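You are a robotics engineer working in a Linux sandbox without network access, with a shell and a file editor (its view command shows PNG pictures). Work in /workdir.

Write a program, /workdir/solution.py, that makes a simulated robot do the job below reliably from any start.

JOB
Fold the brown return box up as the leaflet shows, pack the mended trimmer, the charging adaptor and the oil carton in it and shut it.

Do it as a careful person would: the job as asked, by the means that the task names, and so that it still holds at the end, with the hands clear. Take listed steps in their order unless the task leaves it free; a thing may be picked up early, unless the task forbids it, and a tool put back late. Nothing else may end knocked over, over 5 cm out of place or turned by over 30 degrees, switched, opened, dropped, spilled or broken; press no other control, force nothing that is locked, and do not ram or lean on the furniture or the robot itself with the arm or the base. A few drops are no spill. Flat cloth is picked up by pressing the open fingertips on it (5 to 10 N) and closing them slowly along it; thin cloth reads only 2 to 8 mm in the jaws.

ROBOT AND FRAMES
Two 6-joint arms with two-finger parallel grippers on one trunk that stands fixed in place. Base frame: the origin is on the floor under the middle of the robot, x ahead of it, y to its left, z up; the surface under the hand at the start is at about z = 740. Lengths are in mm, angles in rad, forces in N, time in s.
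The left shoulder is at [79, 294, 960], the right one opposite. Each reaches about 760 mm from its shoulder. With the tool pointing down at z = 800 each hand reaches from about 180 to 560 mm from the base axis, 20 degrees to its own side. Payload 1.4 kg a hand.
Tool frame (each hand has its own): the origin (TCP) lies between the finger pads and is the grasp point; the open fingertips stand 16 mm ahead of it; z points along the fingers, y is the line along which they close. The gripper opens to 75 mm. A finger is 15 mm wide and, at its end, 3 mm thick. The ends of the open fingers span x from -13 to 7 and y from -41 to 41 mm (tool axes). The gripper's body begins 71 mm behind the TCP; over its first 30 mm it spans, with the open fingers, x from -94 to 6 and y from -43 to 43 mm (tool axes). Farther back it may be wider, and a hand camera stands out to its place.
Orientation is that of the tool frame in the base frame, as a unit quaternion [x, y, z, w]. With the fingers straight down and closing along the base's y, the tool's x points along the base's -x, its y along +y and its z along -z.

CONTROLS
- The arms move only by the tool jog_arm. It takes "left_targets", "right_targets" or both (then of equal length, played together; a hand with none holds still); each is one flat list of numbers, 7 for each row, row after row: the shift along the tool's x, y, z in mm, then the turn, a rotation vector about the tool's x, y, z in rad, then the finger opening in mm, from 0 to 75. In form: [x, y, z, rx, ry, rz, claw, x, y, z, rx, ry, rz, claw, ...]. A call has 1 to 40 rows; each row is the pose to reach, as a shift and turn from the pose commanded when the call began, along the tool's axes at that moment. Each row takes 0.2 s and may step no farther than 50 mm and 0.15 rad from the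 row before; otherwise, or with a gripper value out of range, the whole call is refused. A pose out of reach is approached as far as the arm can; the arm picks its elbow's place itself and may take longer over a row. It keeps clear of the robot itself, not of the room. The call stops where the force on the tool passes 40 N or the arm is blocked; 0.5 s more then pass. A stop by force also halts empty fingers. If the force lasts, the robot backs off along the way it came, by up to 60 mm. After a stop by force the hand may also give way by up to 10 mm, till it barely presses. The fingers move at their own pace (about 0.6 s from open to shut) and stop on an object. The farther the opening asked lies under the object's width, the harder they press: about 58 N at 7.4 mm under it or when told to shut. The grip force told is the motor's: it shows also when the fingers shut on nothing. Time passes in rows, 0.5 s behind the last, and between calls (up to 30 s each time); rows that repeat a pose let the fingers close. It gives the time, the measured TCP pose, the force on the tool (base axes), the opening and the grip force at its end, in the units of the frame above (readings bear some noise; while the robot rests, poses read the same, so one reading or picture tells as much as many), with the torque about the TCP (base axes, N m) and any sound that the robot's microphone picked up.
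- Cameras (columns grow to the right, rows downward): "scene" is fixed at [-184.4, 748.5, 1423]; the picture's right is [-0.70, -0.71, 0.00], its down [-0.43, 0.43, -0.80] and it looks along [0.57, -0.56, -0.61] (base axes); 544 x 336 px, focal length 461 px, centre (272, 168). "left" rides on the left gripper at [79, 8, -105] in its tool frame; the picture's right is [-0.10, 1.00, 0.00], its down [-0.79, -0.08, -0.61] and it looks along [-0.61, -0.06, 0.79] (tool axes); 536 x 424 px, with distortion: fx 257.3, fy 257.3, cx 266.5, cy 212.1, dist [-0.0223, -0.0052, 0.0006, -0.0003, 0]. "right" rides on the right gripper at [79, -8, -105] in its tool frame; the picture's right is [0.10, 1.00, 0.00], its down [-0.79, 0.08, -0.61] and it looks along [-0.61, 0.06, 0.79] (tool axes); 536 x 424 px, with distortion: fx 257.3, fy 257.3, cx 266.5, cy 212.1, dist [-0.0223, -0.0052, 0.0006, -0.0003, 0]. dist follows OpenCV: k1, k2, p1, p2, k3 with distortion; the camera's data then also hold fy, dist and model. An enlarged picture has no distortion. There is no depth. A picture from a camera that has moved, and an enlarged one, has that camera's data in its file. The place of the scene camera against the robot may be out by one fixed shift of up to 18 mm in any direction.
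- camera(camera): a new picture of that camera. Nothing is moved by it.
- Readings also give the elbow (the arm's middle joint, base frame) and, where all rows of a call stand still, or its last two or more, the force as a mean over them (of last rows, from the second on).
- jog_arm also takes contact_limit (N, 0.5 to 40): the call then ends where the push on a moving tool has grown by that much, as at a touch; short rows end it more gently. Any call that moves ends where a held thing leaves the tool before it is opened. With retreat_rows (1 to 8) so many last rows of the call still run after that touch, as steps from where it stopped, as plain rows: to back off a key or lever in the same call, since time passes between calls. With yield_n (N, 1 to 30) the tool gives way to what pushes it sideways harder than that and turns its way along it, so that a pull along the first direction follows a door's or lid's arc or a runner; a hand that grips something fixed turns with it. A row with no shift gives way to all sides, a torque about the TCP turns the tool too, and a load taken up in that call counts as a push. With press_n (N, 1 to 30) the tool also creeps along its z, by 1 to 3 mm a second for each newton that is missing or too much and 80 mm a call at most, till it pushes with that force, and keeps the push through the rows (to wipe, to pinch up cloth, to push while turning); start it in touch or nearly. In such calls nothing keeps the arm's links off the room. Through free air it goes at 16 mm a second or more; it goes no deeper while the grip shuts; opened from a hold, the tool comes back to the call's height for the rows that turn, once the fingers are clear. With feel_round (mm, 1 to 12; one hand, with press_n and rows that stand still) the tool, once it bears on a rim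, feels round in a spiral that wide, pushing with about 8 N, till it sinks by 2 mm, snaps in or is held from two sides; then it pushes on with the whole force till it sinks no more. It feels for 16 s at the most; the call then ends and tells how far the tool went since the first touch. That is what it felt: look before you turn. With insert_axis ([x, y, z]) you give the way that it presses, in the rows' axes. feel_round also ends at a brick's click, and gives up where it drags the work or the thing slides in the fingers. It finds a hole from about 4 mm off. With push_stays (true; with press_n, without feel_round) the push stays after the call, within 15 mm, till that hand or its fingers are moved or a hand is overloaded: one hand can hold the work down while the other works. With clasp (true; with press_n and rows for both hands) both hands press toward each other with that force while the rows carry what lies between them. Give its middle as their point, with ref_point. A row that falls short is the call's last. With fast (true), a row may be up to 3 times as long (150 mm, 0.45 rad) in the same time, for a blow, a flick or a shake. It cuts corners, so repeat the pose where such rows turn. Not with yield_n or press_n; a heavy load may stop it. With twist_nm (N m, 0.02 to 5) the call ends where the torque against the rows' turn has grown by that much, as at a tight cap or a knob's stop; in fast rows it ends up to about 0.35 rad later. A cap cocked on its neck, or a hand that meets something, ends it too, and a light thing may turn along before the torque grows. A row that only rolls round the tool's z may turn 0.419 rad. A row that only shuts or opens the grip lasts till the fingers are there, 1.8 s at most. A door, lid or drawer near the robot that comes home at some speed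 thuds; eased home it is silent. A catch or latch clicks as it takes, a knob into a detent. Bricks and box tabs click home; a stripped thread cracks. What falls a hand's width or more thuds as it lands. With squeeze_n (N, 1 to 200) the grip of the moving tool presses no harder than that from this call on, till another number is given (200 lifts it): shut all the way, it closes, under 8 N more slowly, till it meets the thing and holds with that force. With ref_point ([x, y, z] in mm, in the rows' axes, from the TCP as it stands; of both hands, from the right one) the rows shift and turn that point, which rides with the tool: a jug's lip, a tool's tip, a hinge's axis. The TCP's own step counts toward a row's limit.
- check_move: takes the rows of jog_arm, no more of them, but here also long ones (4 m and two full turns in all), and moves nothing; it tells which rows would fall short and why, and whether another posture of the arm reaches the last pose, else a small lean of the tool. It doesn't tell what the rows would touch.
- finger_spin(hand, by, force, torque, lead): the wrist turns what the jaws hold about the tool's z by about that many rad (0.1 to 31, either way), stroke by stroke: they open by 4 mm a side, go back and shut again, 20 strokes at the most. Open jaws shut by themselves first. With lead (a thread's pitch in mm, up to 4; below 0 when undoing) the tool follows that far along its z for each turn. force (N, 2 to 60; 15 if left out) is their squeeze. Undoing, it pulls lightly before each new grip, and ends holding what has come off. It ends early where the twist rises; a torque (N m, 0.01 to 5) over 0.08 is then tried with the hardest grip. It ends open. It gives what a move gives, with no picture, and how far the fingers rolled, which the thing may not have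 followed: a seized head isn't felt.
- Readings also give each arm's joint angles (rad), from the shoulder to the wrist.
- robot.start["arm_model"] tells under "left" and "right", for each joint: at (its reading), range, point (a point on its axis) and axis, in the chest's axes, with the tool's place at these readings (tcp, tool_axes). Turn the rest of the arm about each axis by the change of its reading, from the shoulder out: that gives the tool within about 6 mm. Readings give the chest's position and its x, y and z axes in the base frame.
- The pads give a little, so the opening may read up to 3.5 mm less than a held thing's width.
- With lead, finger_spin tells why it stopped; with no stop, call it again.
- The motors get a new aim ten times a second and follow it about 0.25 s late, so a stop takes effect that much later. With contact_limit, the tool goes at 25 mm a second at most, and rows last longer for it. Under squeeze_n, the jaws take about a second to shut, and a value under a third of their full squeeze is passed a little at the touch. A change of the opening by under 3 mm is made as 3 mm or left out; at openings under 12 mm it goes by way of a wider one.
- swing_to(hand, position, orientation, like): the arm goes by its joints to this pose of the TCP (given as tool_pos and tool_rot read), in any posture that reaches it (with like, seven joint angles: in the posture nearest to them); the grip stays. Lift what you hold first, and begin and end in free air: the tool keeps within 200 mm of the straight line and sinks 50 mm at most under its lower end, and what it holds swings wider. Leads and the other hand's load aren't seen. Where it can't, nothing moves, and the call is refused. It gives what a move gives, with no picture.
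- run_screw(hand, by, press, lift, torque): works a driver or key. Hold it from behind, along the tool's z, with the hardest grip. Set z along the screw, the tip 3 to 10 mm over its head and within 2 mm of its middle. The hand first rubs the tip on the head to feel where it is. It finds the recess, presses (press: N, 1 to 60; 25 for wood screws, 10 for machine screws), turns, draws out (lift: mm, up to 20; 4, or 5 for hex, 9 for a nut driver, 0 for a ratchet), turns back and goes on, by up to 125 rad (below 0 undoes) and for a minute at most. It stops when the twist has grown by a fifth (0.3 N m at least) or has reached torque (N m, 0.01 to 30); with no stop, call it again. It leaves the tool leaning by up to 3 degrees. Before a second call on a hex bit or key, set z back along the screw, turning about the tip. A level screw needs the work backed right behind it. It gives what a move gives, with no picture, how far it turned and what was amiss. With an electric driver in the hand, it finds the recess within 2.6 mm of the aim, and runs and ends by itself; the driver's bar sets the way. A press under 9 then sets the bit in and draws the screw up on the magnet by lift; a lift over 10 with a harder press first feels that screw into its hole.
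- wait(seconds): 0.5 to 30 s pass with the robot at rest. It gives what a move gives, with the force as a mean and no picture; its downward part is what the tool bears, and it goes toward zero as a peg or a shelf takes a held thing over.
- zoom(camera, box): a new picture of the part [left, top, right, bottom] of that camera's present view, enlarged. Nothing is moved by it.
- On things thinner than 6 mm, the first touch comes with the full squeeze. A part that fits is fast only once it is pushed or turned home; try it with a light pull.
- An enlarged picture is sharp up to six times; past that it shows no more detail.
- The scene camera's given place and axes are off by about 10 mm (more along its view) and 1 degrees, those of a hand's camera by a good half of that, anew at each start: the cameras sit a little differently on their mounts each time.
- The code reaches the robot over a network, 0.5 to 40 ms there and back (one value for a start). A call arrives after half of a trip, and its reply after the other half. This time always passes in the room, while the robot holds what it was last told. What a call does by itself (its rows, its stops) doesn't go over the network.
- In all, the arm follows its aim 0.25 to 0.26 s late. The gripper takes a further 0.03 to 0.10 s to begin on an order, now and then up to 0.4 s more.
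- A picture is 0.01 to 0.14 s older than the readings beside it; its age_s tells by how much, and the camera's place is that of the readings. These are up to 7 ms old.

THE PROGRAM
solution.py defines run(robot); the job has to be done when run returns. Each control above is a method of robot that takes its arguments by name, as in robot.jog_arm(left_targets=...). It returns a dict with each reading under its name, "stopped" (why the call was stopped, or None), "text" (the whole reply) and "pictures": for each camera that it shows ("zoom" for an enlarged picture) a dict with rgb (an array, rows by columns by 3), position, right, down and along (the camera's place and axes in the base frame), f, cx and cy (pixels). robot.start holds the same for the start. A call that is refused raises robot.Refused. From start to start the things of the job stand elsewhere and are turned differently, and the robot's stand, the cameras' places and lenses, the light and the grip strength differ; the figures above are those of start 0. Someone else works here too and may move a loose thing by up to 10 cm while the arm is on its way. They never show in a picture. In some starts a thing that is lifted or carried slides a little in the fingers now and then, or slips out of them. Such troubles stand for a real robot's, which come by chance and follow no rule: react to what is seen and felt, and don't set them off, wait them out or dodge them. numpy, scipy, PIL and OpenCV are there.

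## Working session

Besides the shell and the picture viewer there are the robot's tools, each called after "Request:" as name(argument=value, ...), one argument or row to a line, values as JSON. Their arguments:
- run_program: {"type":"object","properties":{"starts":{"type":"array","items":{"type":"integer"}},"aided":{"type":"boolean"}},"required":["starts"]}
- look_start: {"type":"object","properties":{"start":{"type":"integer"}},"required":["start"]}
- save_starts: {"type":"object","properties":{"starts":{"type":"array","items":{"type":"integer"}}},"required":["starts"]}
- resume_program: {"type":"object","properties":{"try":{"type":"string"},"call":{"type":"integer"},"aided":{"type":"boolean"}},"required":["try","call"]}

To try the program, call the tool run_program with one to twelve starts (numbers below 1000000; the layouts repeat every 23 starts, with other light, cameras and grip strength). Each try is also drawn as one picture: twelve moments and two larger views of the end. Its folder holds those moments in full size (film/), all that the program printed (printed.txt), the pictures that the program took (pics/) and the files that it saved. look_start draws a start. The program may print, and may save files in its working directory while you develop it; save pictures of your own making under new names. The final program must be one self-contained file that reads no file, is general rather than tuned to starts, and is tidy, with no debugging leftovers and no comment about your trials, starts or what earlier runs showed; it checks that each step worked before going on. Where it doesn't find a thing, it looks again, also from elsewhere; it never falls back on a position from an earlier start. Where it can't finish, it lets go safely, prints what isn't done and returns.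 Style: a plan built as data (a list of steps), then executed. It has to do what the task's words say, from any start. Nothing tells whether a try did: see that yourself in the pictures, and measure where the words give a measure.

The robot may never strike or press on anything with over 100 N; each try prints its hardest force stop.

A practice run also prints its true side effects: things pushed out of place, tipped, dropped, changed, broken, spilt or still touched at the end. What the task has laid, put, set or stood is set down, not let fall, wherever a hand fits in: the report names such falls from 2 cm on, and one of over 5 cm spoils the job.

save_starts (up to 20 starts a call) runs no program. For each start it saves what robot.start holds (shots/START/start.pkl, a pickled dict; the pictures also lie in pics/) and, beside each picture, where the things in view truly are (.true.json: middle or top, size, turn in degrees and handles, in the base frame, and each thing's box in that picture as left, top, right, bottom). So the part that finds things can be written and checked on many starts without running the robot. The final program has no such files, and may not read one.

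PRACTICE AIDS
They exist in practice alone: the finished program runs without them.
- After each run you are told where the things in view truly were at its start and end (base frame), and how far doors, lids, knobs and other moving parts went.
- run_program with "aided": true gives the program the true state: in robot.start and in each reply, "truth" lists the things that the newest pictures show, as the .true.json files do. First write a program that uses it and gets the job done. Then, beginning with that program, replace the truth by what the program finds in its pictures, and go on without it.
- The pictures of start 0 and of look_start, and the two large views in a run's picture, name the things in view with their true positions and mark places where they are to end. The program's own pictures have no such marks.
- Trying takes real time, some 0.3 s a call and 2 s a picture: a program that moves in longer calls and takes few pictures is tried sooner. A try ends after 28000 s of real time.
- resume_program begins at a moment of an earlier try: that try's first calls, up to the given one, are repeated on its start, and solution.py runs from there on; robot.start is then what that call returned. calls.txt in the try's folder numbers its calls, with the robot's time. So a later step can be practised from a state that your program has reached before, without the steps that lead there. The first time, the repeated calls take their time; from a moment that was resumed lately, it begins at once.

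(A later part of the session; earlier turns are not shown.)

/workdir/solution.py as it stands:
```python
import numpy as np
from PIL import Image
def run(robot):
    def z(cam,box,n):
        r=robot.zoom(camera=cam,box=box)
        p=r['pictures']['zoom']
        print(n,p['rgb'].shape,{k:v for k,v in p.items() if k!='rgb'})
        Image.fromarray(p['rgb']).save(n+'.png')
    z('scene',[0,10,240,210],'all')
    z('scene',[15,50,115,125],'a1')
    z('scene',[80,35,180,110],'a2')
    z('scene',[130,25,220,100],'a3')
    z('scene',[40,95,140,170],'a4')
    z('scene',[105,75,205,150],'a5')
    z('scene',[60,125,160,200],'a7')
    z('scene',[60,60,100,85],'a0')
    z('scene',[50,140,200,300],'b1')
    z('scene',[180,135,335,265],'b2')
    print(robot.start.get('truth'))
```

```bash
cd /workdir; ls -R runs/003_start0 | head -60; head -c 2500 runs/003_start0/printed.txt; cat runs/003_start0/calls.txt
```

```text
runs/003_start0:
a0.png
a1.png
a2.png
a3.png
a4.png
a5.png
a7.png
all.png
b1.png
b2.png
calls.txt
film
film.png
pics
printed.txt
solution.py

runs/003_start0/film:
00_0s.png
01_0s.png
02_0s.png
03_0s.png
04_0s.png
05_0s.png
06_1s.png
07_1s.png
08_1s.png
09_1s.png
10_1s.png
11_1s.png

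runs/003_start0/pics:
000_left.json
000_left.png
000_right.json
000_right.png
000_scene.json
000_scene.png
001_zoom.json
001_zoom.png
002_zoom.json
002_zoom.png
003_zoom.json
003_zoom.png
004_zoom.json
004_zoom.png
005_zoom.json
005_zoom.png
006_zoom.json
006_zoom.png
007_zoom.json
007_zoom.png
008_zoom.json
008_zoom.png
009_zoom.json
009_zoom.png
010_zoom.json
010_zoom.png
all (336, 544, 3) {'position': array([-184.4,  748.5, 1423. ]), 'right': array([-0.7014, -0.7128,  0.    ]), 'down': array([-0.432 ,  0.4251, -0.7954]), 'along': array([ 0.567 , -0.5579, -0.606 ]), 'f': 774.1, 'cx': 457.0, 'cy': 265.4, 'age_s': 0.043}
a1 (336, 544, 3) {'position': array([-184.4,  748.5, 1423. ]), 'right': array([-0.7014, -0.7128,  0.    ]), 'down': array([-0.432 ,  0.4251, -0.7954]), 'along': array([ 0.567 , -0.5579, -0.606 ]), 'f': 2064.2, 'cx': 1199.4, 'cy': 528.6, 'age_s': 0.05}
a2 (336, 544, 3) {'position': array([-184.4,  748.5, 1423. ]), 'right': array([-0.7014, -0.7128,  0.    ]), 'down': array([-0.432 ,  0.4251, -0.7954]), 'along': array([ 0.567 , -0.5579, -0.606 ]), 'f': 2064.2, 'cx': 908.2, 'cy': 595.8, 'age_s': 0.046}
a3 (336, 544, 3) {'position': array([-184.4,  748.5, 1423. ]), 'right': array([-0.7014, -0.7128,  0.    ]), 'down': array([-0.432 ,  0.4251, -0.7954]), 'along': array([ 0.567 , -0.5579, -0.606 ]), 'f': 2064.2, 'cx': 706.6, 'cy': 640.6, 'age_s': 0.047}
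a4 (336, 544, 3) {'position': array([-184.4,  748.5, 1423. ]), 'right': array([-0.7014, -0.7128,  0.    ]), 'down': array([-0.432 ,  0.4251, -0.7954]), 'along': array([ 0.567 , -0.5579, -0.606 ]), 'f': 2064.2, 'cx': 1087.4, 'cy': 327.0, 'age_s': 0.034}
a5 (336, 544, 3) {'position': array([-184.4,  748.5, 1423. ]), 'right': array([-0.7014, -0.7128,  0.    ]), 'down': array([-0.432 ,  0.4251, -0.7954]), 'along': array([ 0.567 , -0.5579, -0.606 ]), 'f': 2064.2, 'cx': 796.2, 'cy': 416.6, 'age_s': 0.024}
a7 (336, 544, 3) {'position': array([-184.4,  748.5, 1423. ]), 'right': array([-0.7014, -0.7128,  0.    ]), 'down': array([-0.432 ,  0.4251, -0.7954]), 'along': array([ 0.567 , -0.5579, -0.606 ]), 'f': 2064.2, 'cx': 997.8, 'cy': 192.6, 'age_s': 0.021}
a0 (336, 544, 3) {'position': array([-184.4,  748.5, 1423. ]), 'right': array([-0.7014, -0.7128,  0.    ]), 'down': array([-0.432 ,  0.4251, -0.7954]), 'along': array([ 0.567 , -0.5579, -0.606 ]), 'f': 6192.5, 'cx': 2852.5, 'cy': 1451.5, 'age_s': 0.028}
b1 (336, 544, 3) {'position': array([-184.4,  748.5, 1423. ]), 'right': array([-0.7014, -0.7128,  0.    ]), 'down': array([-0.432 ,  0.4251, -0.7954]), 'along': array([ 0.567 , -0.5579, -0.606 ]), 'f': 967.6, 'cx': 571.2, 'cy': 58.8, 'age_s': 0.045}
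b2 (336, 544, 3) {'position': array([-184.4,  748.5, 1423. ]), 'right': array([-0.7014, -0.7128,  0.    ]), 'down': array([-0.432 ,  0.4251, -0.7954]), 'along': array([ 0.567 , -0.5579, -0.606 ]), 'f': 1190.9, 'cx': 309.5, 'cy': 851 0.0 s zoom
2 0.2 s zoom
3 0.3 s zoom
4 0.4 s zoom
5 0.5 s zoom
6 0.7 s zoom
7 0.8 s zoom
8 1.0 s zoom
9 1.1 s zoom
10 1.4 s zoom
```

```bash
cd /workdir; cat > tools.py <<'E'
from PIL import Image
import sys
def montage(paths,out,cols=3,scale=1.0):
    ims=[Image.open(p).convert('RGB') for p in paths]
    if scale!=1: ims=[i.resize((int(i.width*scale),int(i.height*scale)),Image.LANCZOS) for i in ims]
    W=max(i.width for i in ims);H=max(i.height for i in ims)
    rows=(len(ims)+cols-1)//cols
    o=Image.new('RGB',(W*cols,H*rows))
    for i,im in enumerate(ims): o.paste(im,((i%cols)*W,(i//cols)*H))
    o.save(out)
if __name__=='__main__':
    montage(sys.argv[4:],sys.argv[1],int(sys.argv[2]),float(sys.argv[3]))
E
cd runs/003_start0; python3 ../../tools.py ../../tmp/m.png 3 1 a1.png a2.png a3.png a4.png a5.png a7.png a0.png b1.png b2.png
```

```text
(no output)
```

View /workdir/tmp/m.png

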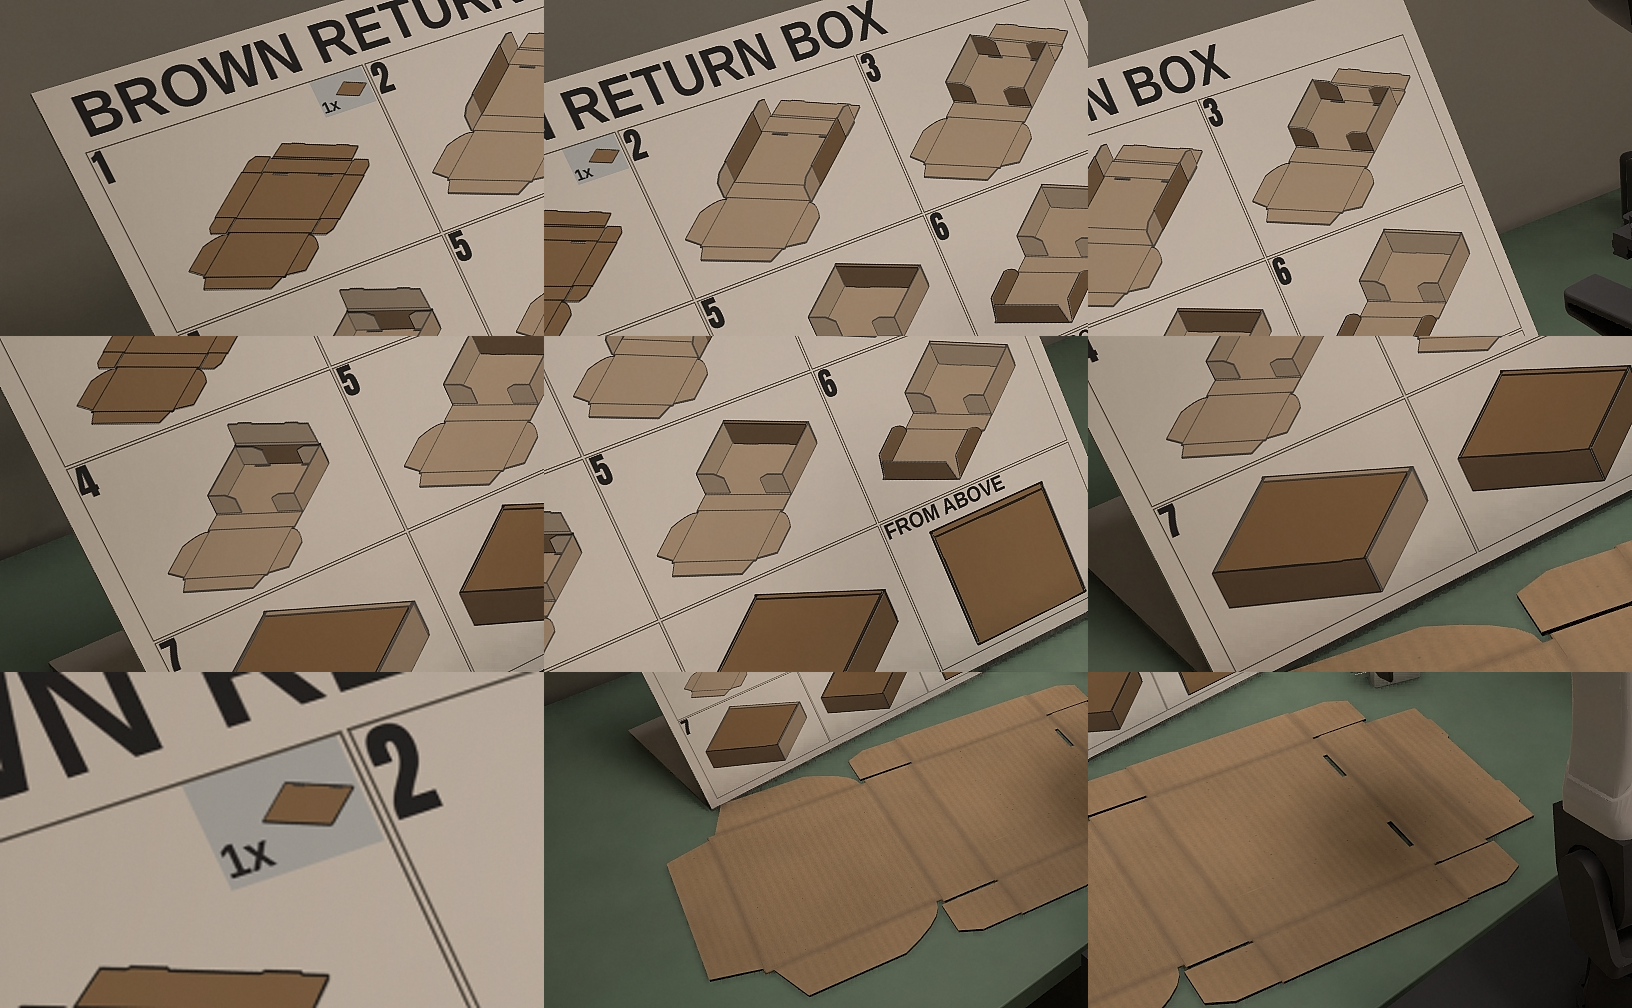

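```bash
cd /workdir; python3 - <<'E'
import json, numpy as np, collections
A=collections.defaultdict(list)
for s in range(23):
    T={}
    for c in ['scene','left','right']:
        for t in json.load(open(f'/workdir/shots/{s}/pics/000_{c}.true.json'))['things']: T[t['name']]=t
    b=T['brown return box']
    # refine yaw
    d=np.array(T['brown return box back wall']['centre'])-np.array(T['brown return box inner wall']['centre'])
    yaw=np.arctan2(d[1],d[0])-np.pi/2
    R=np.array([[np.cos(yaw),-np.sin(yaw),0],[np.sin(yaw),np.cos(yaw),0],[0,0,1]])
    c=np.array(b['centre'],float); c[2]=740
    for n,t in T.items():
        if 'pivot' in t:
            A[n+' centre'].append((np.array(t['centre'])-c)@R)
            A[n+' pivot'].append((np.array(t['pivot'])-c)@R)
            A[n+' axis'].append(np.array(t['axis'])@R)
            A[n+' now'].append([t['now']]+t['shut_open'])
            for h in t.get('handles',[]): A[n+' handle'].append((np.array(h)-c)@R)
        elif 'top' in t: A[n].append((np.array(t['top'])-c)@R)
for n in sorted(A): print(n[17:].ljust(28),len(A[n]),np.round(np.mean(A[n],0),1),np.round(np.std(A[n],0),1))
import pickle
for s in range(23):
    d=pickle.load(open(f'shots/{s}/start.pkl','rb'))
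    print(s,d['left_tool_pos'],d['right_tool_pos'],d['chest position'],np.round(d['pictures']['scene']['position']),d['pictures']['scene']['f'],d['pictures']['left']['f'],d['pictures']['left']['rgb'].shape, d['left_width'])
E
pip list 2>/dev/null
```

```text
Traceback (most recent call last):
  File "<stdin>", line 9, in <module>
KeyError: 'brown return box inner wall'
```

View /workdir/tmp/sc1.png

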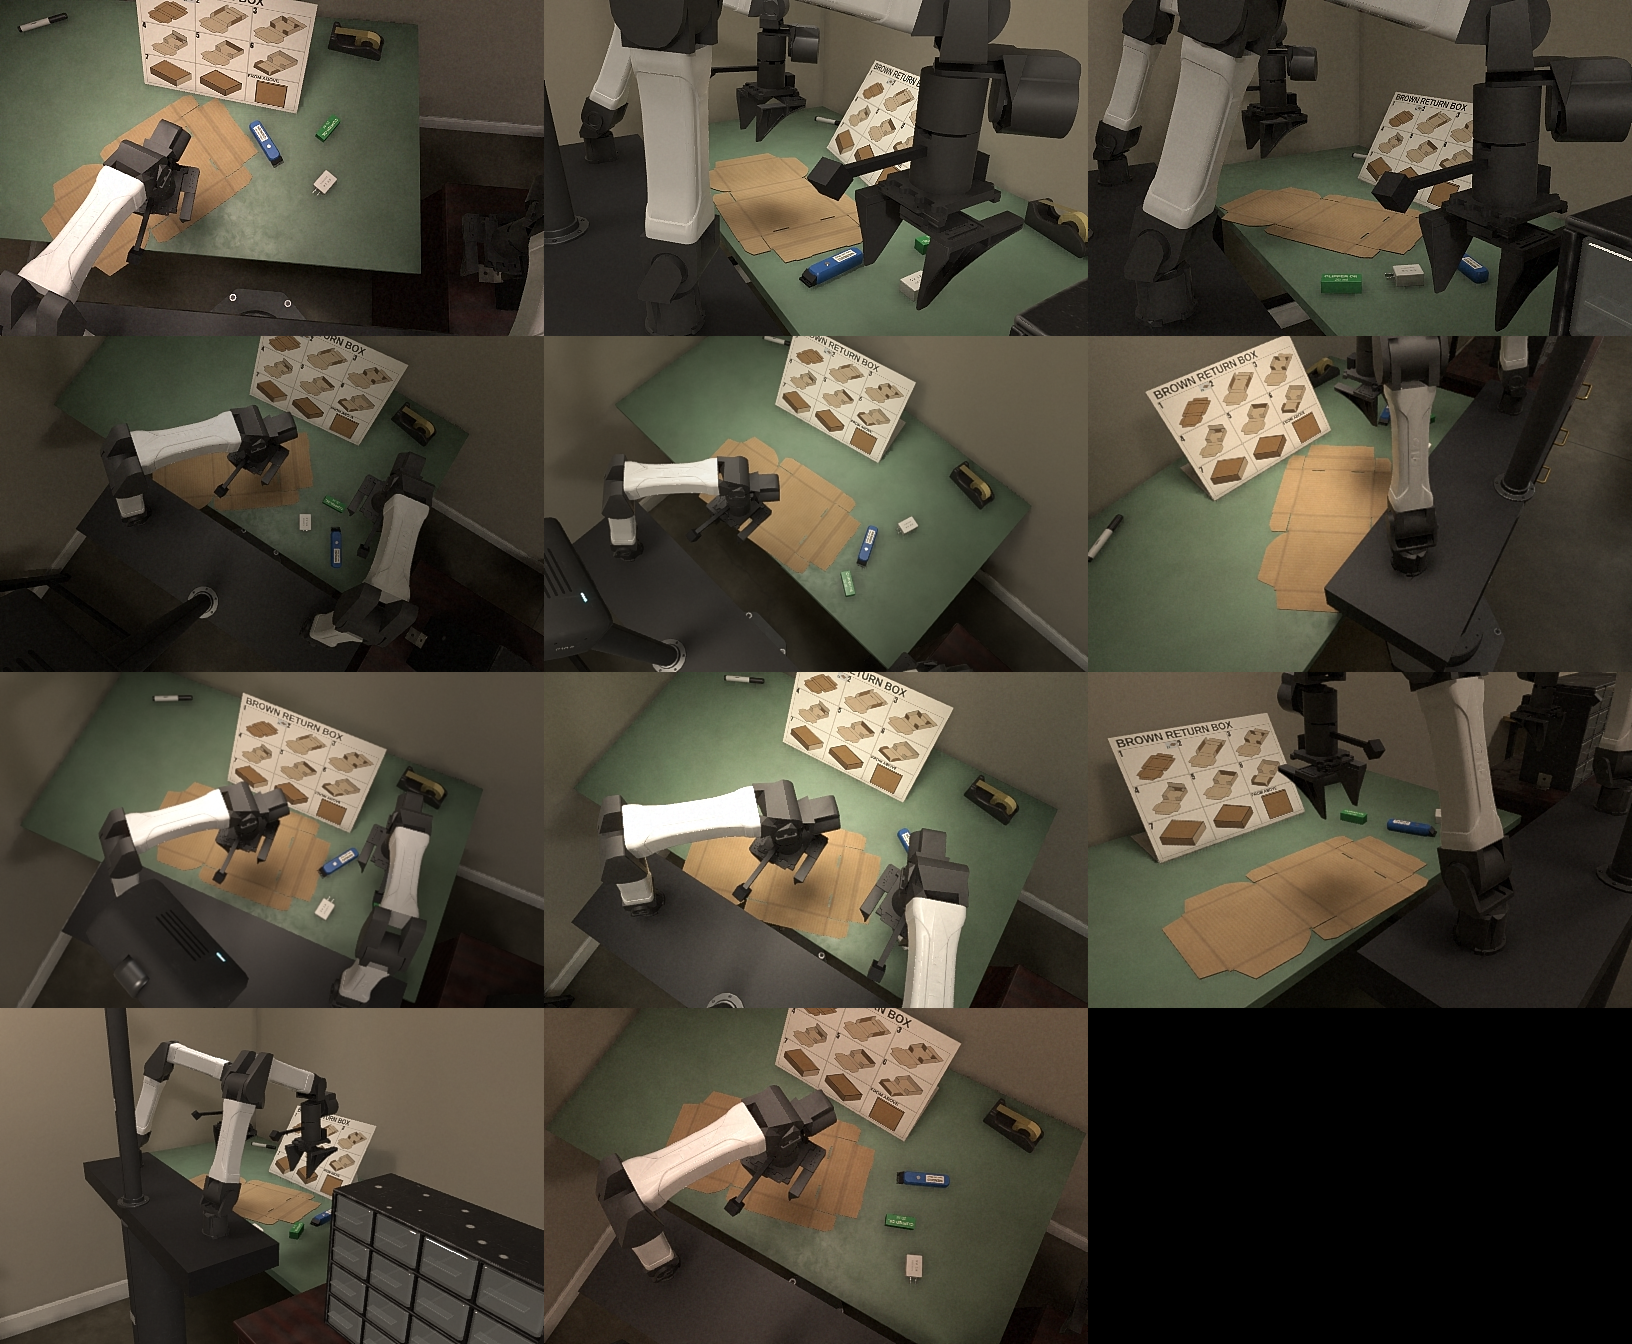

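```bash
cd /workdir; python3 - <<'E'
import json, numpy as np, collections
A=collections.defaultdict(list)
for s in range(23):
    T={}
    for c in ['scene','left','right']:
        for t in json.load(open(f'/workdir/shots/{s}/pics/000_{c}.true.json'))['things']: T[t['name']]=t
    b=T['brown return box']
    yaw=np.radians(b['yaw'])
    if 'brown return box back wall' in T and 'brown return box inner wall' in T:
        d=np.array(T['brown return box back wall']['centre'])-np.array(T['brown return box inner wall']['centre'])
        yaw=np.arctan2(d[1],d[0])-np.pi/2
    R=np.array([[np.cos(yaw),-np.sin(yaw),0],[np.sin(yaw),np.cos(yaw),0],[0,0,1]])
    c=np.array(b['centre'],float); c[2]=740
    for n,t in T.items():
        if 'pivot' in t:
            A[n+' centre'].append((np.array(t['centre'])-c)@R)
            A[n+' pivot'].append((np.array(t['pivot'])-c)@R)
            A[n+' axis'].append(np.array(t['axis'])@R)
            A[n+' now'].append([t['now']]+t['shut_open'])
            for h in t.get('handles',[]): A[n+' handle'].append((np.array(h)-c)@R)
        elif 'top' in t: A[n].append((np.array(t['top'])-c)@R)
for n in sorted(A): print(n[17:].ljust(28),len(A[n]),np.round(np.mean(A[n],0),1),np.round(np.std(A[n],0),1))
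import pickle
for s in range(23):
    d=pickle.load(open(f'shots/{s}/start.pkl','rb'))
    print(s,d['left_tool_pos'],d['right_tool_pos'],d['chest position'],np.round(d['pictures']['scene']['position']),d['pictures']['scene']['f'],d['pictures']['left']['f'],d['pictures']['left']['rgb'].shape, d['left_width'])
E
pip list 2>/dev/null
```

```text
back wall axis               23 [ 1. -0.  0.] [0. 0. 0.]
back wall centre             23 [  0.  112.2   1. ] [0.4 0.4 0. ]
back wall now                23 [ 0. 90.  0.] [0. 0. 0.]
back wall pivot              23 [-0.  86.6  1. ] [0.4 0.4 0. ]
front wall axis              23 [-1.  0.  0.] [0. 0. 0.]
front wall centre            23 [   0.  -112.4    1. ] [0.5 0.4 0. ]
front wall now               23 [ 0. 90.  0.] [0. 0. 0.]
front wall pivot             23 [  0.  -86.8   1. ] [0.5 0.4 0. ]
inner wall axis              21 [-1.  0.  0.] [0. 0. 0.]
inner wall centre            21 [  -0.  -169.6    1. ] [0.4 0.4 0. ]
inner wall handle            21 [ 1.000e-01 -1.868e+02  1.000e+00] [0.6 0.4 0. ]
inner wall now               21 [ 0. 90.  0.] [0. 0. 0.]
inner wall pivot             21 [ 1.000e-01 -1.444e+02  1.000e+00] [0.5 0.4 0. ]
inside                       23 [-0.   1.5  3. ] [0.3 0.5 0. ]
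left back ear axis           23 [ 1. -0.  0.] [0. 0. 0.]
left back ear centre         23 [-126.9  111.6    1. ] [0.4 0.5 0. ]
left back ear handle         23 [-116.8  133.6    1. ] [0.4 0.6 0. ]
left back ear now            23 [ 0. 90.  0.] [0. 0. 0.]
left back ear pivot          23 [-127.7   83.     1. ] [0.4 0.5 0. ]
left front ear axis          23 [-1.  0.  0.] [0. 0. 0.]
left front ear centre        23 [-126.9 -112.5    1. ] [0.4 0.5 0. ]
left front ear handle        23 [-116.7 -135.3    1. ] [0.5 0.6 0. ]
left front ear now           23 [ 0. 90.  0.] [0. 0. 0.]
left front ear pivot         23 [-127.7  -83.2    1. ] [0.5 0.4 0. ]
left lid wing axis           21 [0. 1. 0.] [0. 0. 0.]
left lid wing centre         21 [-116.8  222.5    1. ] [0.6 0.6 0. ]
left lid wing handle         21 [-132.1  234.3    1. ] [0.7 0.5 0. ]
left lid wing now            21 [ 0. 90.  0.] [0. 0. 0.]
left lid wing pivot          21 [-96.9 219.2   1. ] [0.5 0.5 0. ]
left side axis               23 [0. 1. 0.] [0. 0. 0.]
left side centre             23 [-1.272e+02 -1.000e-01  1.000e+00] [0.4 0.5 0. ]
left side now                23 [ 0. 90.  0.] [0. 0. 0.]
left side pivot              23 [-1.014e+02 -1.000e-01  1.000e+00] [0.5 0.5 0. ]
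lid axis                     21 [ 1. -0.  0.] [0. 0. 0.]
lid centre                   21 [1.000e-01 2.192e+02 1.000e+00] [0.6 0.4 0. ]
lid flap axis                2 [ 1. -0.  0.] [0. 0. 0.]
lid flap centre              2 [  0.5 322.6   1. ] [1.1 0.1 0. ]
lid flap handle              2 [  0.7 336.    1. ] [1.5 0.1 0. ]
lid flap now                 2 [ 0. 90.  0.] [0. 0. 0.]
lid flap pivot               2 [  0.8 301.    1. ] [1.3 0.3 0. ]
lid now                      21 [ 0. 90.  0.] [0. 0. 0.]
lid pivot                    21 [1.000e-01 1.375e+02 1.000e+00] [0.4 0.4 0. ]
right back ear axis          14 [ 1. -0.  0.] [0. 0. 0.]
right back ear centre        14 [127.1 111.5   1. ] [0.4 0.4 0. ]
right back ear handle        14 [122.8 133.8   1. ] [0.4 0.3 0. ]
right back ear now           14 [ 0. 90.  0.] [0. 0. 0.]
right back ear pivot         14 [127.7  83.3   1. ] [0.5 0.3 0. ]
right front ear axis         13 [-1.  0.  0.] [0. 0. 0.]
right front ear centre       13 [ 127.2 -112.5    1.1] [0.4 0.4 0.3]
right front ear handle       13 [ 123.  -135.3    1.1] [0.5 0.4 0.3]
right front ear now          13 [ 0. 90.  0.] [0. 0. 0.]
right front ear pivot        13 [128.  -83.2   1.1] [0.4 0.4 0.3]
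right lid wing axis          1 [-0. -1.  0.] [0. 0. 0.]
right lid wing centre        1 [118.7 222.3   1. ] [0. 0. 0.]
right lid wing handle        1 [133.  233.8   1. ] [0. 0. 0.]
right lid wing now           1 [ 0. 90.  0.] [0. 0. 0.]
right lid wing pivot         1 [ 98.4 218.7   1. ] [0. 0. 0.]
right side axis              22 [-0. -1.  0.] [0. 0. 0.]
right side centre            22 [127.2  -0.    1. ] [0.4 0.4 0. ]
right side now               22 [ 0. 90.  0.] [0. 0. 0.]
right side pivot             22 [ 1.016e+02 -1.000e-01  1.000e+00] [0.4 0.4 0. ]
wall top axis                23 [-1.  0.  0.] [0. 0. 0.]
wall top centre              23 [ 1.000e-01 -1.413e+02  1.000e+00] [0.5 0.4 0. ]
wall top now                 23 [ 0. 90.  0.] [0. 0. 0.]
wall top pivot               23 [   0.  -137.7    1. ] [0.5 0.4 0. ]
0 [338.4, 204.1, 952.7] [313.7, -116.4, 972.3] [0.1, -0.1, 960.1] [-184.  748. 1423.] 460.7 257.3 (424, 536, 3) 75.1
1 [272.2, 27.9, 953.2] [315.5, -239.1, 993.9] [0.0, -0.0, 960.0] [ 258. -789. 1218.] 461.6 257.3 (424, 536, 3) 75.0
2 [370.0, 239.7, 949.8] [269.1, -41.2, 950.8] [0.0, 0.1, 960.1] [ 103.   64. 1750.] 344.4 257.3 (424, 536, 3) 74.9
3 [272.8, 17.2, 952.2] [379.4, -316.4, 950.1] [0.1, 0.0, 959.9] [  62. -172. 1743.] 352.1 257.3 (424, 536, 3) 74.9
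4 [267.4, 60.5, 988.3] [336.5, -205.7, 950.7] [-0.2, -0.2, 960.0] [  54. -723. 1039.] 461.6 257.3 (424, 536, 3) 74.9
5 [270.2, 37.2, 951.6] [266.5, -291.2, 972.2] [0.1, -0.0, 960.1] [  66. -142. 1710.] 315.8 257.3 (424, 536, 3) 74.9
6 [269.4, 43.5, 989.3] [315.1, -238.5, 951.3] [-0.0, -0.0, 960.1] [ 237. -762. 1245.] 461.6 257.3 (424, 536, 3) 75.0
7 [310.3, 120.4, 983.5] [341.6, -507.2, 950.0] [-0.1, -0.0, 960.0] [ 134.  -89. 1884.] 409.8 257.3 (424, 536, 3) 75.0
8 [272.1, 29.8, 952.2] [345.3, -325.1, 971.5] [0.1, -0.0, 960.1] [ -43. -696. 1052.] 461.6 257.3 (424, 536, 3) 75.0
9 [251.5, 97.1, 1002.9] [243.2, -485.0, 986.3] [0.1, 0.1, 960.2] [-198. -758. 1285.] 461.6 257.3 (424, 536, 3) 75.0
10 [273.1, 21.6, 952.1] [294.0, -321.2, 979.3] [0.1, 0.1, 959.8] [ 141.  576. 1612.] 319.0 257.3 (424, 536, 3) 75.1
11 [308.2, 126.2, 951.2] [270.4, -453.4, 949.5] [0.0, -0.1, 960.0] [-230.  582. 1243.] 419.2 257.3 (424, 536, 3) 75.0
12 [343.8, 197.1, 951.7] [280.2, -434.6, 994.8] [0.1, -0.1, 960.0] [ 208.  -17. 1826.] 439.8 257.3 (424, 536, 3) 75.0
13 [326.5, 75.6, 951.2] [232.4, -493.7, 987.7] [0.1, -0.2, 959.9] [ -29. -775. 1248.] 461.6 257.3 (424, 536, 3) 75.0
14 [321.3, 88.3, 951.6] [285.4, -568.1, 951.5] [-0.1, 0.0, 959.9] [ -30. -859. 1178.] 461.6 257.3 (424, 536, 3) 74.9
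15 [323.9, 75.4, 951.7] [379.2, -250.4, 950.3] [-0.1, 0.1, 960.1] [ 186.  -89. 1776.] 312.9 257.3 (424, 536, 3) 74.9
16 [263.8, 74.6, 1008.4] [246.5, -478.8, 990.2] [0.0, 0.1, 959.9] [ 116. -335. 2111.] 461.6 257.3 (424, 536, 3) 75.0
17 [267.9, 49.7, 977.0] [301.9, -141.1, 1004.6] [0.0, -0.1, 960.0] [ -77.  651. 1447.] 366.3 257.3 (424, 536, 3) 75.0
18 [265.8, 66.1, 1000.0] [357.1, -260.8, 971.9] [0.1, -0.2, 959.9] [ -14. -145. 2066.] 461.6 257.3 (424, 536, 3) 75.0
19 [269.5, 42.3, 995.6] [272.3, -193.2, 1024.6] [-0.1, -0.1, 960.0] [ 149. -131. 1735.] 367.4 257.3 (424, 536, 3) 75.0
20 [376.6, 254.3, 950.2] [279.0, -443.7, 949.5] [-0.0, 0.1, 960.0] [-113.  733. 1245.] 419.9 257.3 (424, 536, 3) 75.1
21 [271.7, 35.2, 952.1] [368.8, -246.7, 950.5] [0.1, 0.1, 960.0] [ -436. -1218.  1386.] 461.6 257.3 (424, 536, 3) 75.0
22 [300.4, 145.6, 1017.0] [339.8, -509.6, 951.5] [-0.1, 0.1, 960.1] [ 131.  -46. 1847.] 444.5 257.3 (424, 536, 3) 75.0
```

```bash
mkdir -p /workdir/dev; cd /workdir; cat > dev/base0.py <<'E'
import numpy as np, json
from scipy.spatial.transform import Rotation as Rot
from PIL import Image
np.set_printoptions(precision=1,suppress=True,linewidth=200)
def unit(v):
    v=np.asarray(v,float); return v/np.linalg.norm(v)
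def pose(p,R):
    T=np.eye(4);T[:3,:3]=R;T[:3,3]=p;return T
def rv(v): return Rot.from_rotvec(v).as_matrix()
def rz(d): return rv([0,0,np.radians(d)])
def ry(d): return rv([0,np.radians(d),0])
def rx(d): return rv([np.radians(d),0,0])
DOWN=np.diag([-1.,1,-1])
class Rig:
    def __init__(s,robot):
        s.robot=robot; s.r=robot.start
        s.cmd={h:s.meas(h) for h in('left','right')}
        s.w={h:s.r[h+'_width'] for h in('left','right')}
        s.n=0
    def meas(s,h): return pose(s.r[h+'_tool_pos'],Rot.from_quat(s.r[h+'_tool_rot']).as_matrix())
    def go(s,left=None,right=None,lw=None,rw=None,step=40,astep=0.14,hold=0,**kw):
        tg={'left':left,'right':right};ww={'left':lw,'right':rw}
        hs=[h for h in tg if tg[h] is not None or ww[h] is not None]
        n=1;D={}
        for h in hs:
            if tg[h] is None: tg[h]=s.cmd[h]
            if ww[h] is not None: s.w[h]=ww[h]
            d=np.linalg.inv(s.cmd[h])@tg[h]
            D[h]=np.r_[d[:3,3],Rot.from_matrix(d[:3,:3]).as_rotvec()]
            n=max(n,int(np.ceil(np.linalg.norm(D[h][:3])/step)),int(np.ceil(np.linalg.norm(D[h][3:])/astep)))
        a={h+'_targets':[float(x) for i in range(1,n+1+hold) for x in np.r_[D[h]*min(i,n)/n,min(75,s.w[h])]] for h in hs}
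        s.r=s.robot.jog_arm(**a,**kw); s.n+=1
        for h in hs: s.cmd[h]=tg[h]
        for h in hs:
            m=s.meas(h)
            print(s.n,h,'cmd',s.cmd[h][:3,3],'err',m[:3,3]-s.cmd[h][:3,3],np.degrees(Rot.from_matrix(m[:3,:3]@s.cmd[h][:3,:3].T).as_rotvec()),'F',np.array(s.r[h+'_contact_force']),'w',s.r[h+'_width'],s.r['stopped'] or '')
        return s.r
    def cam(s,c):
        s.n+=1; return s.robot.camera(camera=c)
    def zoom(s,c,b):
        s.n+=1; return s.robot.zoom(camera=c,box=b)
E
cat > dev/e1.py <<'E'
def run(robot):
    g=Rig(robot)
    r=g.go(left=pose([330,60,1000],DOWN@ry(20)),right=pose([300,-300,950],DOWN))
    print(r['text']);print(r.keys(),r.get('pictures',{}).keys())
    r=g.cam('left');print(r['text']);print(r.keys())
    for b in ([0,0,268,212],[134,0,402,212],[268,0,536,212],[0,106,268,318],[134,106,402,318],[268,106,536,318]): g.zoom('left',b)
    g.go(left=pose([330,250,1000],DOWN@ry(20)))
    g.cam('left')
    for b in ([0,0,268,212],[134,0,402,212],[268,0,536,212],[0,106,268,318],[134,106,402,318],[268,106,536,318]): g.zoom('left',b)
    g.go(left=pose([330,250,1000],DOWN),right=pose([380,0,800],DOWN))
    r=g.cam('scene');print(r['text'])
    g.go(rw=0,hold=4)
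    g.cam('scene');g.cam('right')
    g.go(left=pose([380,200,800],rx(-50)@rz(-90)@DOWN))
    g.cam('scene');g.cam('left')
    print(robot.check_move(left_targets=[0,0,300,0,0,0,75])['text'])
E
cat dev/base0.py dev/e1.py > solution.py
```

```text
(no output)
```

Request:
run_program(
  starts=[4],
)

```text
start 4: the program ran to its end; ended at 10 s after 25 calls; force stops 0; side effects: none; picture: runs/004_start4/film.png
truly, at the start (base frame, mm): brown return box middle [388.0, 132.0, 741.0], turned 8.0 degrees; mended trimmer middle [464.0, -161.0, 752.0], turned -176.0 degrees; brown return box inside top [388.0, 134.0, 743.0], turned 8.0 degrees; charging adaptor middle [319.0, -219.0, 752.0], turned 29.0 degrees; oil carton middle [435.0, -299.0, 752.0], turned 94.0 degrees; brown return box left side middle [262.0, 113.0, 741.0], turned to 0.0 degrees (shut 90.0, open 0.0); brown return box left front ear middle [279.0, 2.0, 741.0], turned to -0.0 degrees (shut 90.0, open 0.0); brown return box inner wall middle [413.0, -36.0, 741.0], turned to -0.0 degrees (shut 90.0, open 0.0); brown return box front wall middle [405.0, 21.0, 741.0], turned to -0.0 degrees (shut 90.0, open 0.0); brown return box wall top middle [409.0, -8.0, 741.0], turned to -0.0 degrees (shut 90.0, open 0.0); brown return box left back ear middle [246.0, 224.0, 741.0], turned to 0.0 degrees (shut 90.0, open 0.0); brown return box back wall middle [372.0, 243.0, 741.0], turned to -0.0 degrees (shut 90.0, open 0.0); brown return box right side middle [514.0, 151.0, 741.0], turned to 0.0 degrees (shut 90.0, open 0.0); brown return box right front ear middle [530.0, 39.0, 741.0], turned to -0.0 degrees (shut 90.0, open 0.0); brown return box left lid wing middle [240.0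, 335.0, 741.0], turned to 0.0 degrees (shut 90.0, open 0.0); brown return box lid middle [356.0, 349.0, 741.0], turned to 0.0 degrees (shut 90.0, open 0.0)
truly, at the end (base frame, mm): brown return box middle [388.0, 132.0, 741.0], turned 8.0 degrees; mended trimmer middle [464.0, -161.0, 752.0], turned -176.0 degrees; brown return box inside top [388.0, 134.0, 743.0], turned 8.0 degrees; charging adaptor middle [319.0, -219.0, 752.0], turned 29.0 degrees; oil carton middle [435.0, -299.0, 752.0], turned 94.0 degrees; brown return box front wall middle [405.0, 21.0, 741.0], turned to -0.0 degrees (shut 90.0, open 0.0); brown return box wall top middle [409.0, -8.0, 741.0], turned to -0.0 degrees (shut 90.0, open 0.0); brown return box back wall middle [372.0, 243.0, 741.0], turned to -0.0 degrees (shut 90.0, open 0.0); brown return box inner wall middle [413.0, -36.0, 741.0], turned to -0.0 degrees (shut 90.0, open 0.0); brown return box left front ear middle [279.0, 2.0, 741.0], turned to -0.0 degrees (shut 90.0, open 0.0); brown return box right back ear middle [497.0, 261.0, 741.0], turned to 0.0 degrees (shut 90.0, open 0.0); brown return box right front ear middle [530.0, 39.0, 741.0], turned to -0.0 degrees (shut 90.0, open 0.0); brown return box left back ear middle [246.0, 224.0, 741.0], turned to 0.0 degrees (shut 90.0, open 0.0); brown return box right side middle [514.0, 151.0, 741.0], turned to 0.0 degrees (shut 90.0, open 0.0); brown return box left side middle [262.0, 113.0, 741.0], turned to 0.0 degrees (shut 90.0, open 0.0); brown return box lid middle [356.0, 349.0, 741.0], turned to 0.0 degrees (shut 90.0, open 0.0)
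truly, parts that move: brown return box left side turns from 90 (shut) to 0 (open) degrees: 0 at the start, 0 to 0 on the way, 0 at the end; brown return box left front ear turns from 90 (shut) to 0 (open) degrees: -0 at the start, -0 to -0 on the way, -0 at the end; brown return box inner wall turns from 90 (shut) to 0 (open) degrees: -0 at the start, -0 to -0 on the way, -0 at the end; brown return box front wall turns from 90 (shut) to 0 (open) degrees: -0 at the start, -0 to -0 on the way, -0 at the end; brown return box wall top turns from 90 (shut) to 0 (open) degrees: -0 at the start, -0 to -0 on the way, -0 at the end; brown return box left back ear turns from 90 (shut) to 0 (open) degrees: 0 at the start, 0 to 0 on the way, 0 at the end; brown return box back wall turns from 90 (shut) to 0 (open) degrees: -0 at the start, -0 to -0 on the way, -0 at the end; brown return box right side turns from 90 (shut) to 0 (open) degrees: 0 at the start, 0 to 0 on the way, 0 at the end
eft cmd [ 330.   60. 1000.] err [-41.3   1.3  -7.6] [ -0.1 -13.3  -0.1] F [-1.7  0.8 -0.4] w 74.9 
1 right cmd [ 300. -300.  950.] err [12.1 31.7 -0.3] [ 0.2  0.5 -0.2] F [3.1 1.1 1.5] w 74.9 
time: 0.9
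left_tool_pos: [288.7, 61.3, 992.4]
left_tool_rot: [0.001, 0.998, -0.001, -0.058]
left_contact_force: [-1.7, 0.8, -0.4]
left_torque: [0.0, 0.01, 0.01]
left_width: 74.9
left_finger_force: 0.1
left_joint angles: [0.686, 0.44, 0.0, 1.262, 1.529, 1.496, 0.682]
left_elbow: [162.1, 216.1, 1198.9]
left hand out of reach, approached as far as the arm can: row 2 (row 2: joint 4 at its end (1 is at the shoulder); short by 21.0 mm and 0.105 rad)
right_tool_pos: [312.1, -268.3, 949.7]
right_tool_rot: [0.002, 1.0, 0.002, -0.004]
right_contact_force: [3.1, 1.1, 1.5]
right_torque: [0.0, 0.03, -0.04]
right_width: 74.9
right_finger_force: 0.0
right_joint angles: [0.105, 0.112, 0.0, 1.831, 1.208, 1.567, 0.108]
right_elbow: [109.0, -295.1, 1222.1]
left joints allow a turn about the tool's z of: [0.175, -1.396]
right joints allow a turn about the tool's z of: [2.094, -2.269]
chest position: [-0.2, -0.2, 960.0]
chest axes: [[1.0, 0.0, 0.0], [0.0, 1.0, 0.0], [0.0, 0.0, 1.0]]
dict_keys(['stopped', 'text', 'time', 'left_tool_pos', 'left_tool_rot', 'left_contact_force', 'left_torque', 'left_width', 'left_finger_force', 'left_joint angles', 'left_elbow', 'left hand out of reach, approached as far as the arm can', 'right_tool_pos', 'right_tool_rot', 'right_contact_force', 'right_torque', 'right_width', 'right_finger_force', 'right_joint angles', 'right_elbow', "left joints allow a turn about the tool's z of", "right joints allow a turn about the tool's z of", 'chest position', 'chest axes', 'pictures']) dict_keys([])
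taken
dict_keys(['stopped', 'text', 'taken', 'pictures'])
9 left cmd [ 330.  250. 1000.] err [-40.6   0.1  -8.8] [ -0.3 -12.9   0.2] F [ 4.9 -1.7  2.1] w 74.9 
17 left cmd [ 330.  250. 1000.] err [-40.9   0.6  -8.6] [ -0.5 -13.   -0.1] F [1.  0.4 0.7] w 74.9 
17 right cmd [380.   0. 800.] err [10.2 32.2  2.4] [0.5 0.2 0. ] F [-6.1 -5.6  0.1] w 74.9 
taken
19 right cmd [380.   0. 800.] err [11.6 32.8  2.3] [0.2 0.1 0. ] F [-1.4 -0.4 -0.2] w 0.0 
22 left cmd [380. 200. 800.] err [ 2.5 -0.2  8. ] [  0.2 -13.6   0.1] F [-2.3 -1.7  1.1] w 74.9 
left hand would fall short: row 1 (row 1: the arm would meet the other arm; short by 79.0 mm and 0.0 rad; no clear posture reaches the last pose from here; it does with the tool turned by [-0.262, 0.0, -0.052] rad about the base axes)
```

View /workdir/runs/004_start4/film.png

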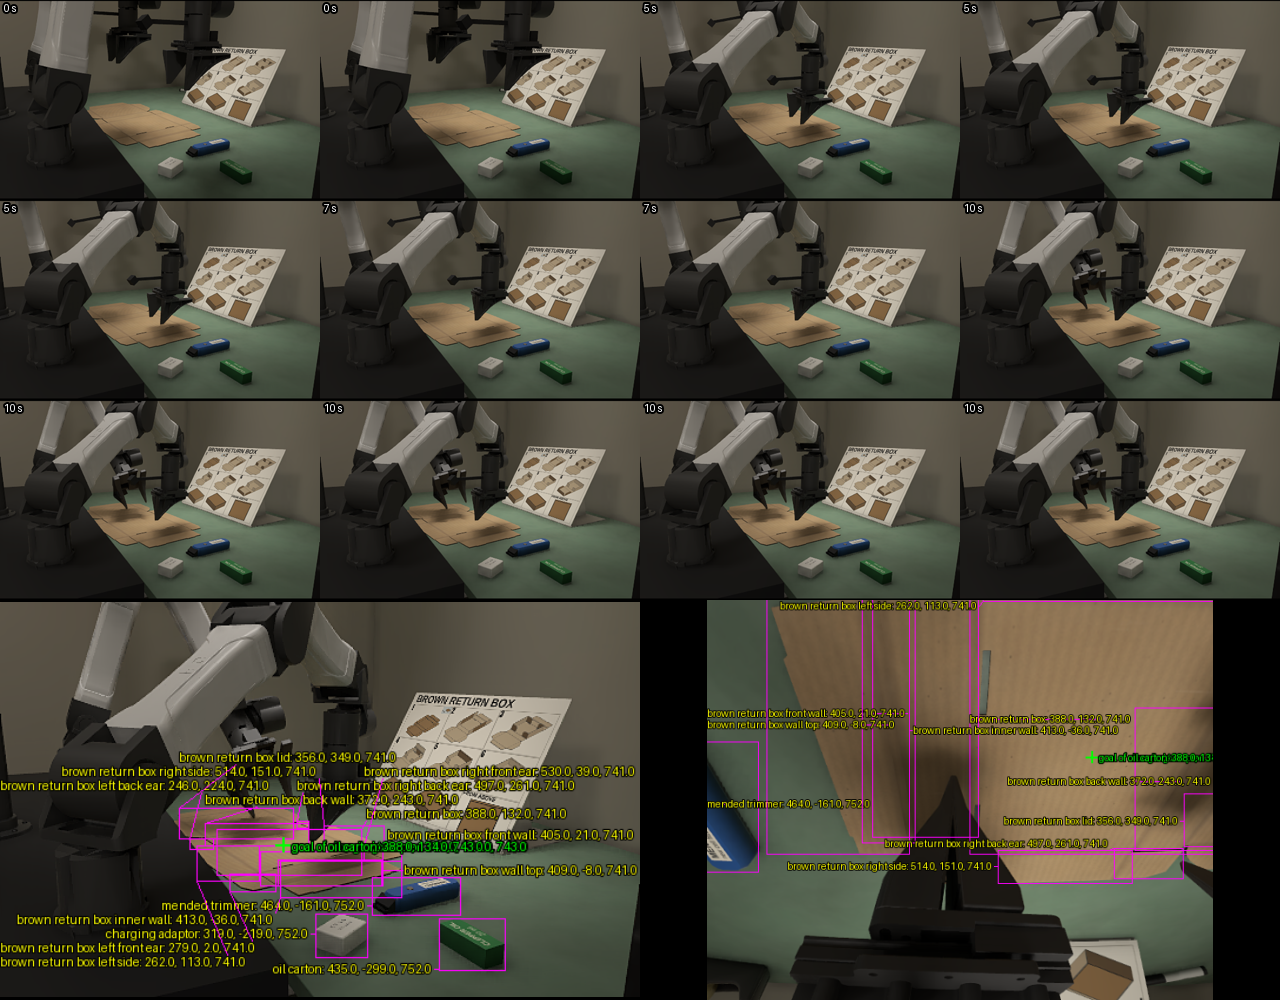

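```bash
cd /workdir/runs/004_start4/; ls pics | grep png | tr '\n' ' '; python3 ../../tools.py ../../tmp/m.png 3 1 pics/002_left.png pics/010_left.png pics/018_scene.png pics/020_scene.png pics/021_right.png pics/023_scene.png pics/024_left.png pics/007_zoom.png pics/004_zoom.png
```

```text
000_left.png 000_right.png 000_scene.png 002_left.png 003_zoom.png 004_zoom.png 005_zoom.png 006_zoom.png 007_zoom.png 008_zoom.png 010_left.png 011_zoom.png 012_zoom.png 013_zoom.png 014_zoom.png 015_zoom.png 016_zoom.png 018_scene.png 020_scene.png 021_right.png 023_scene.png 024_left.png 
```

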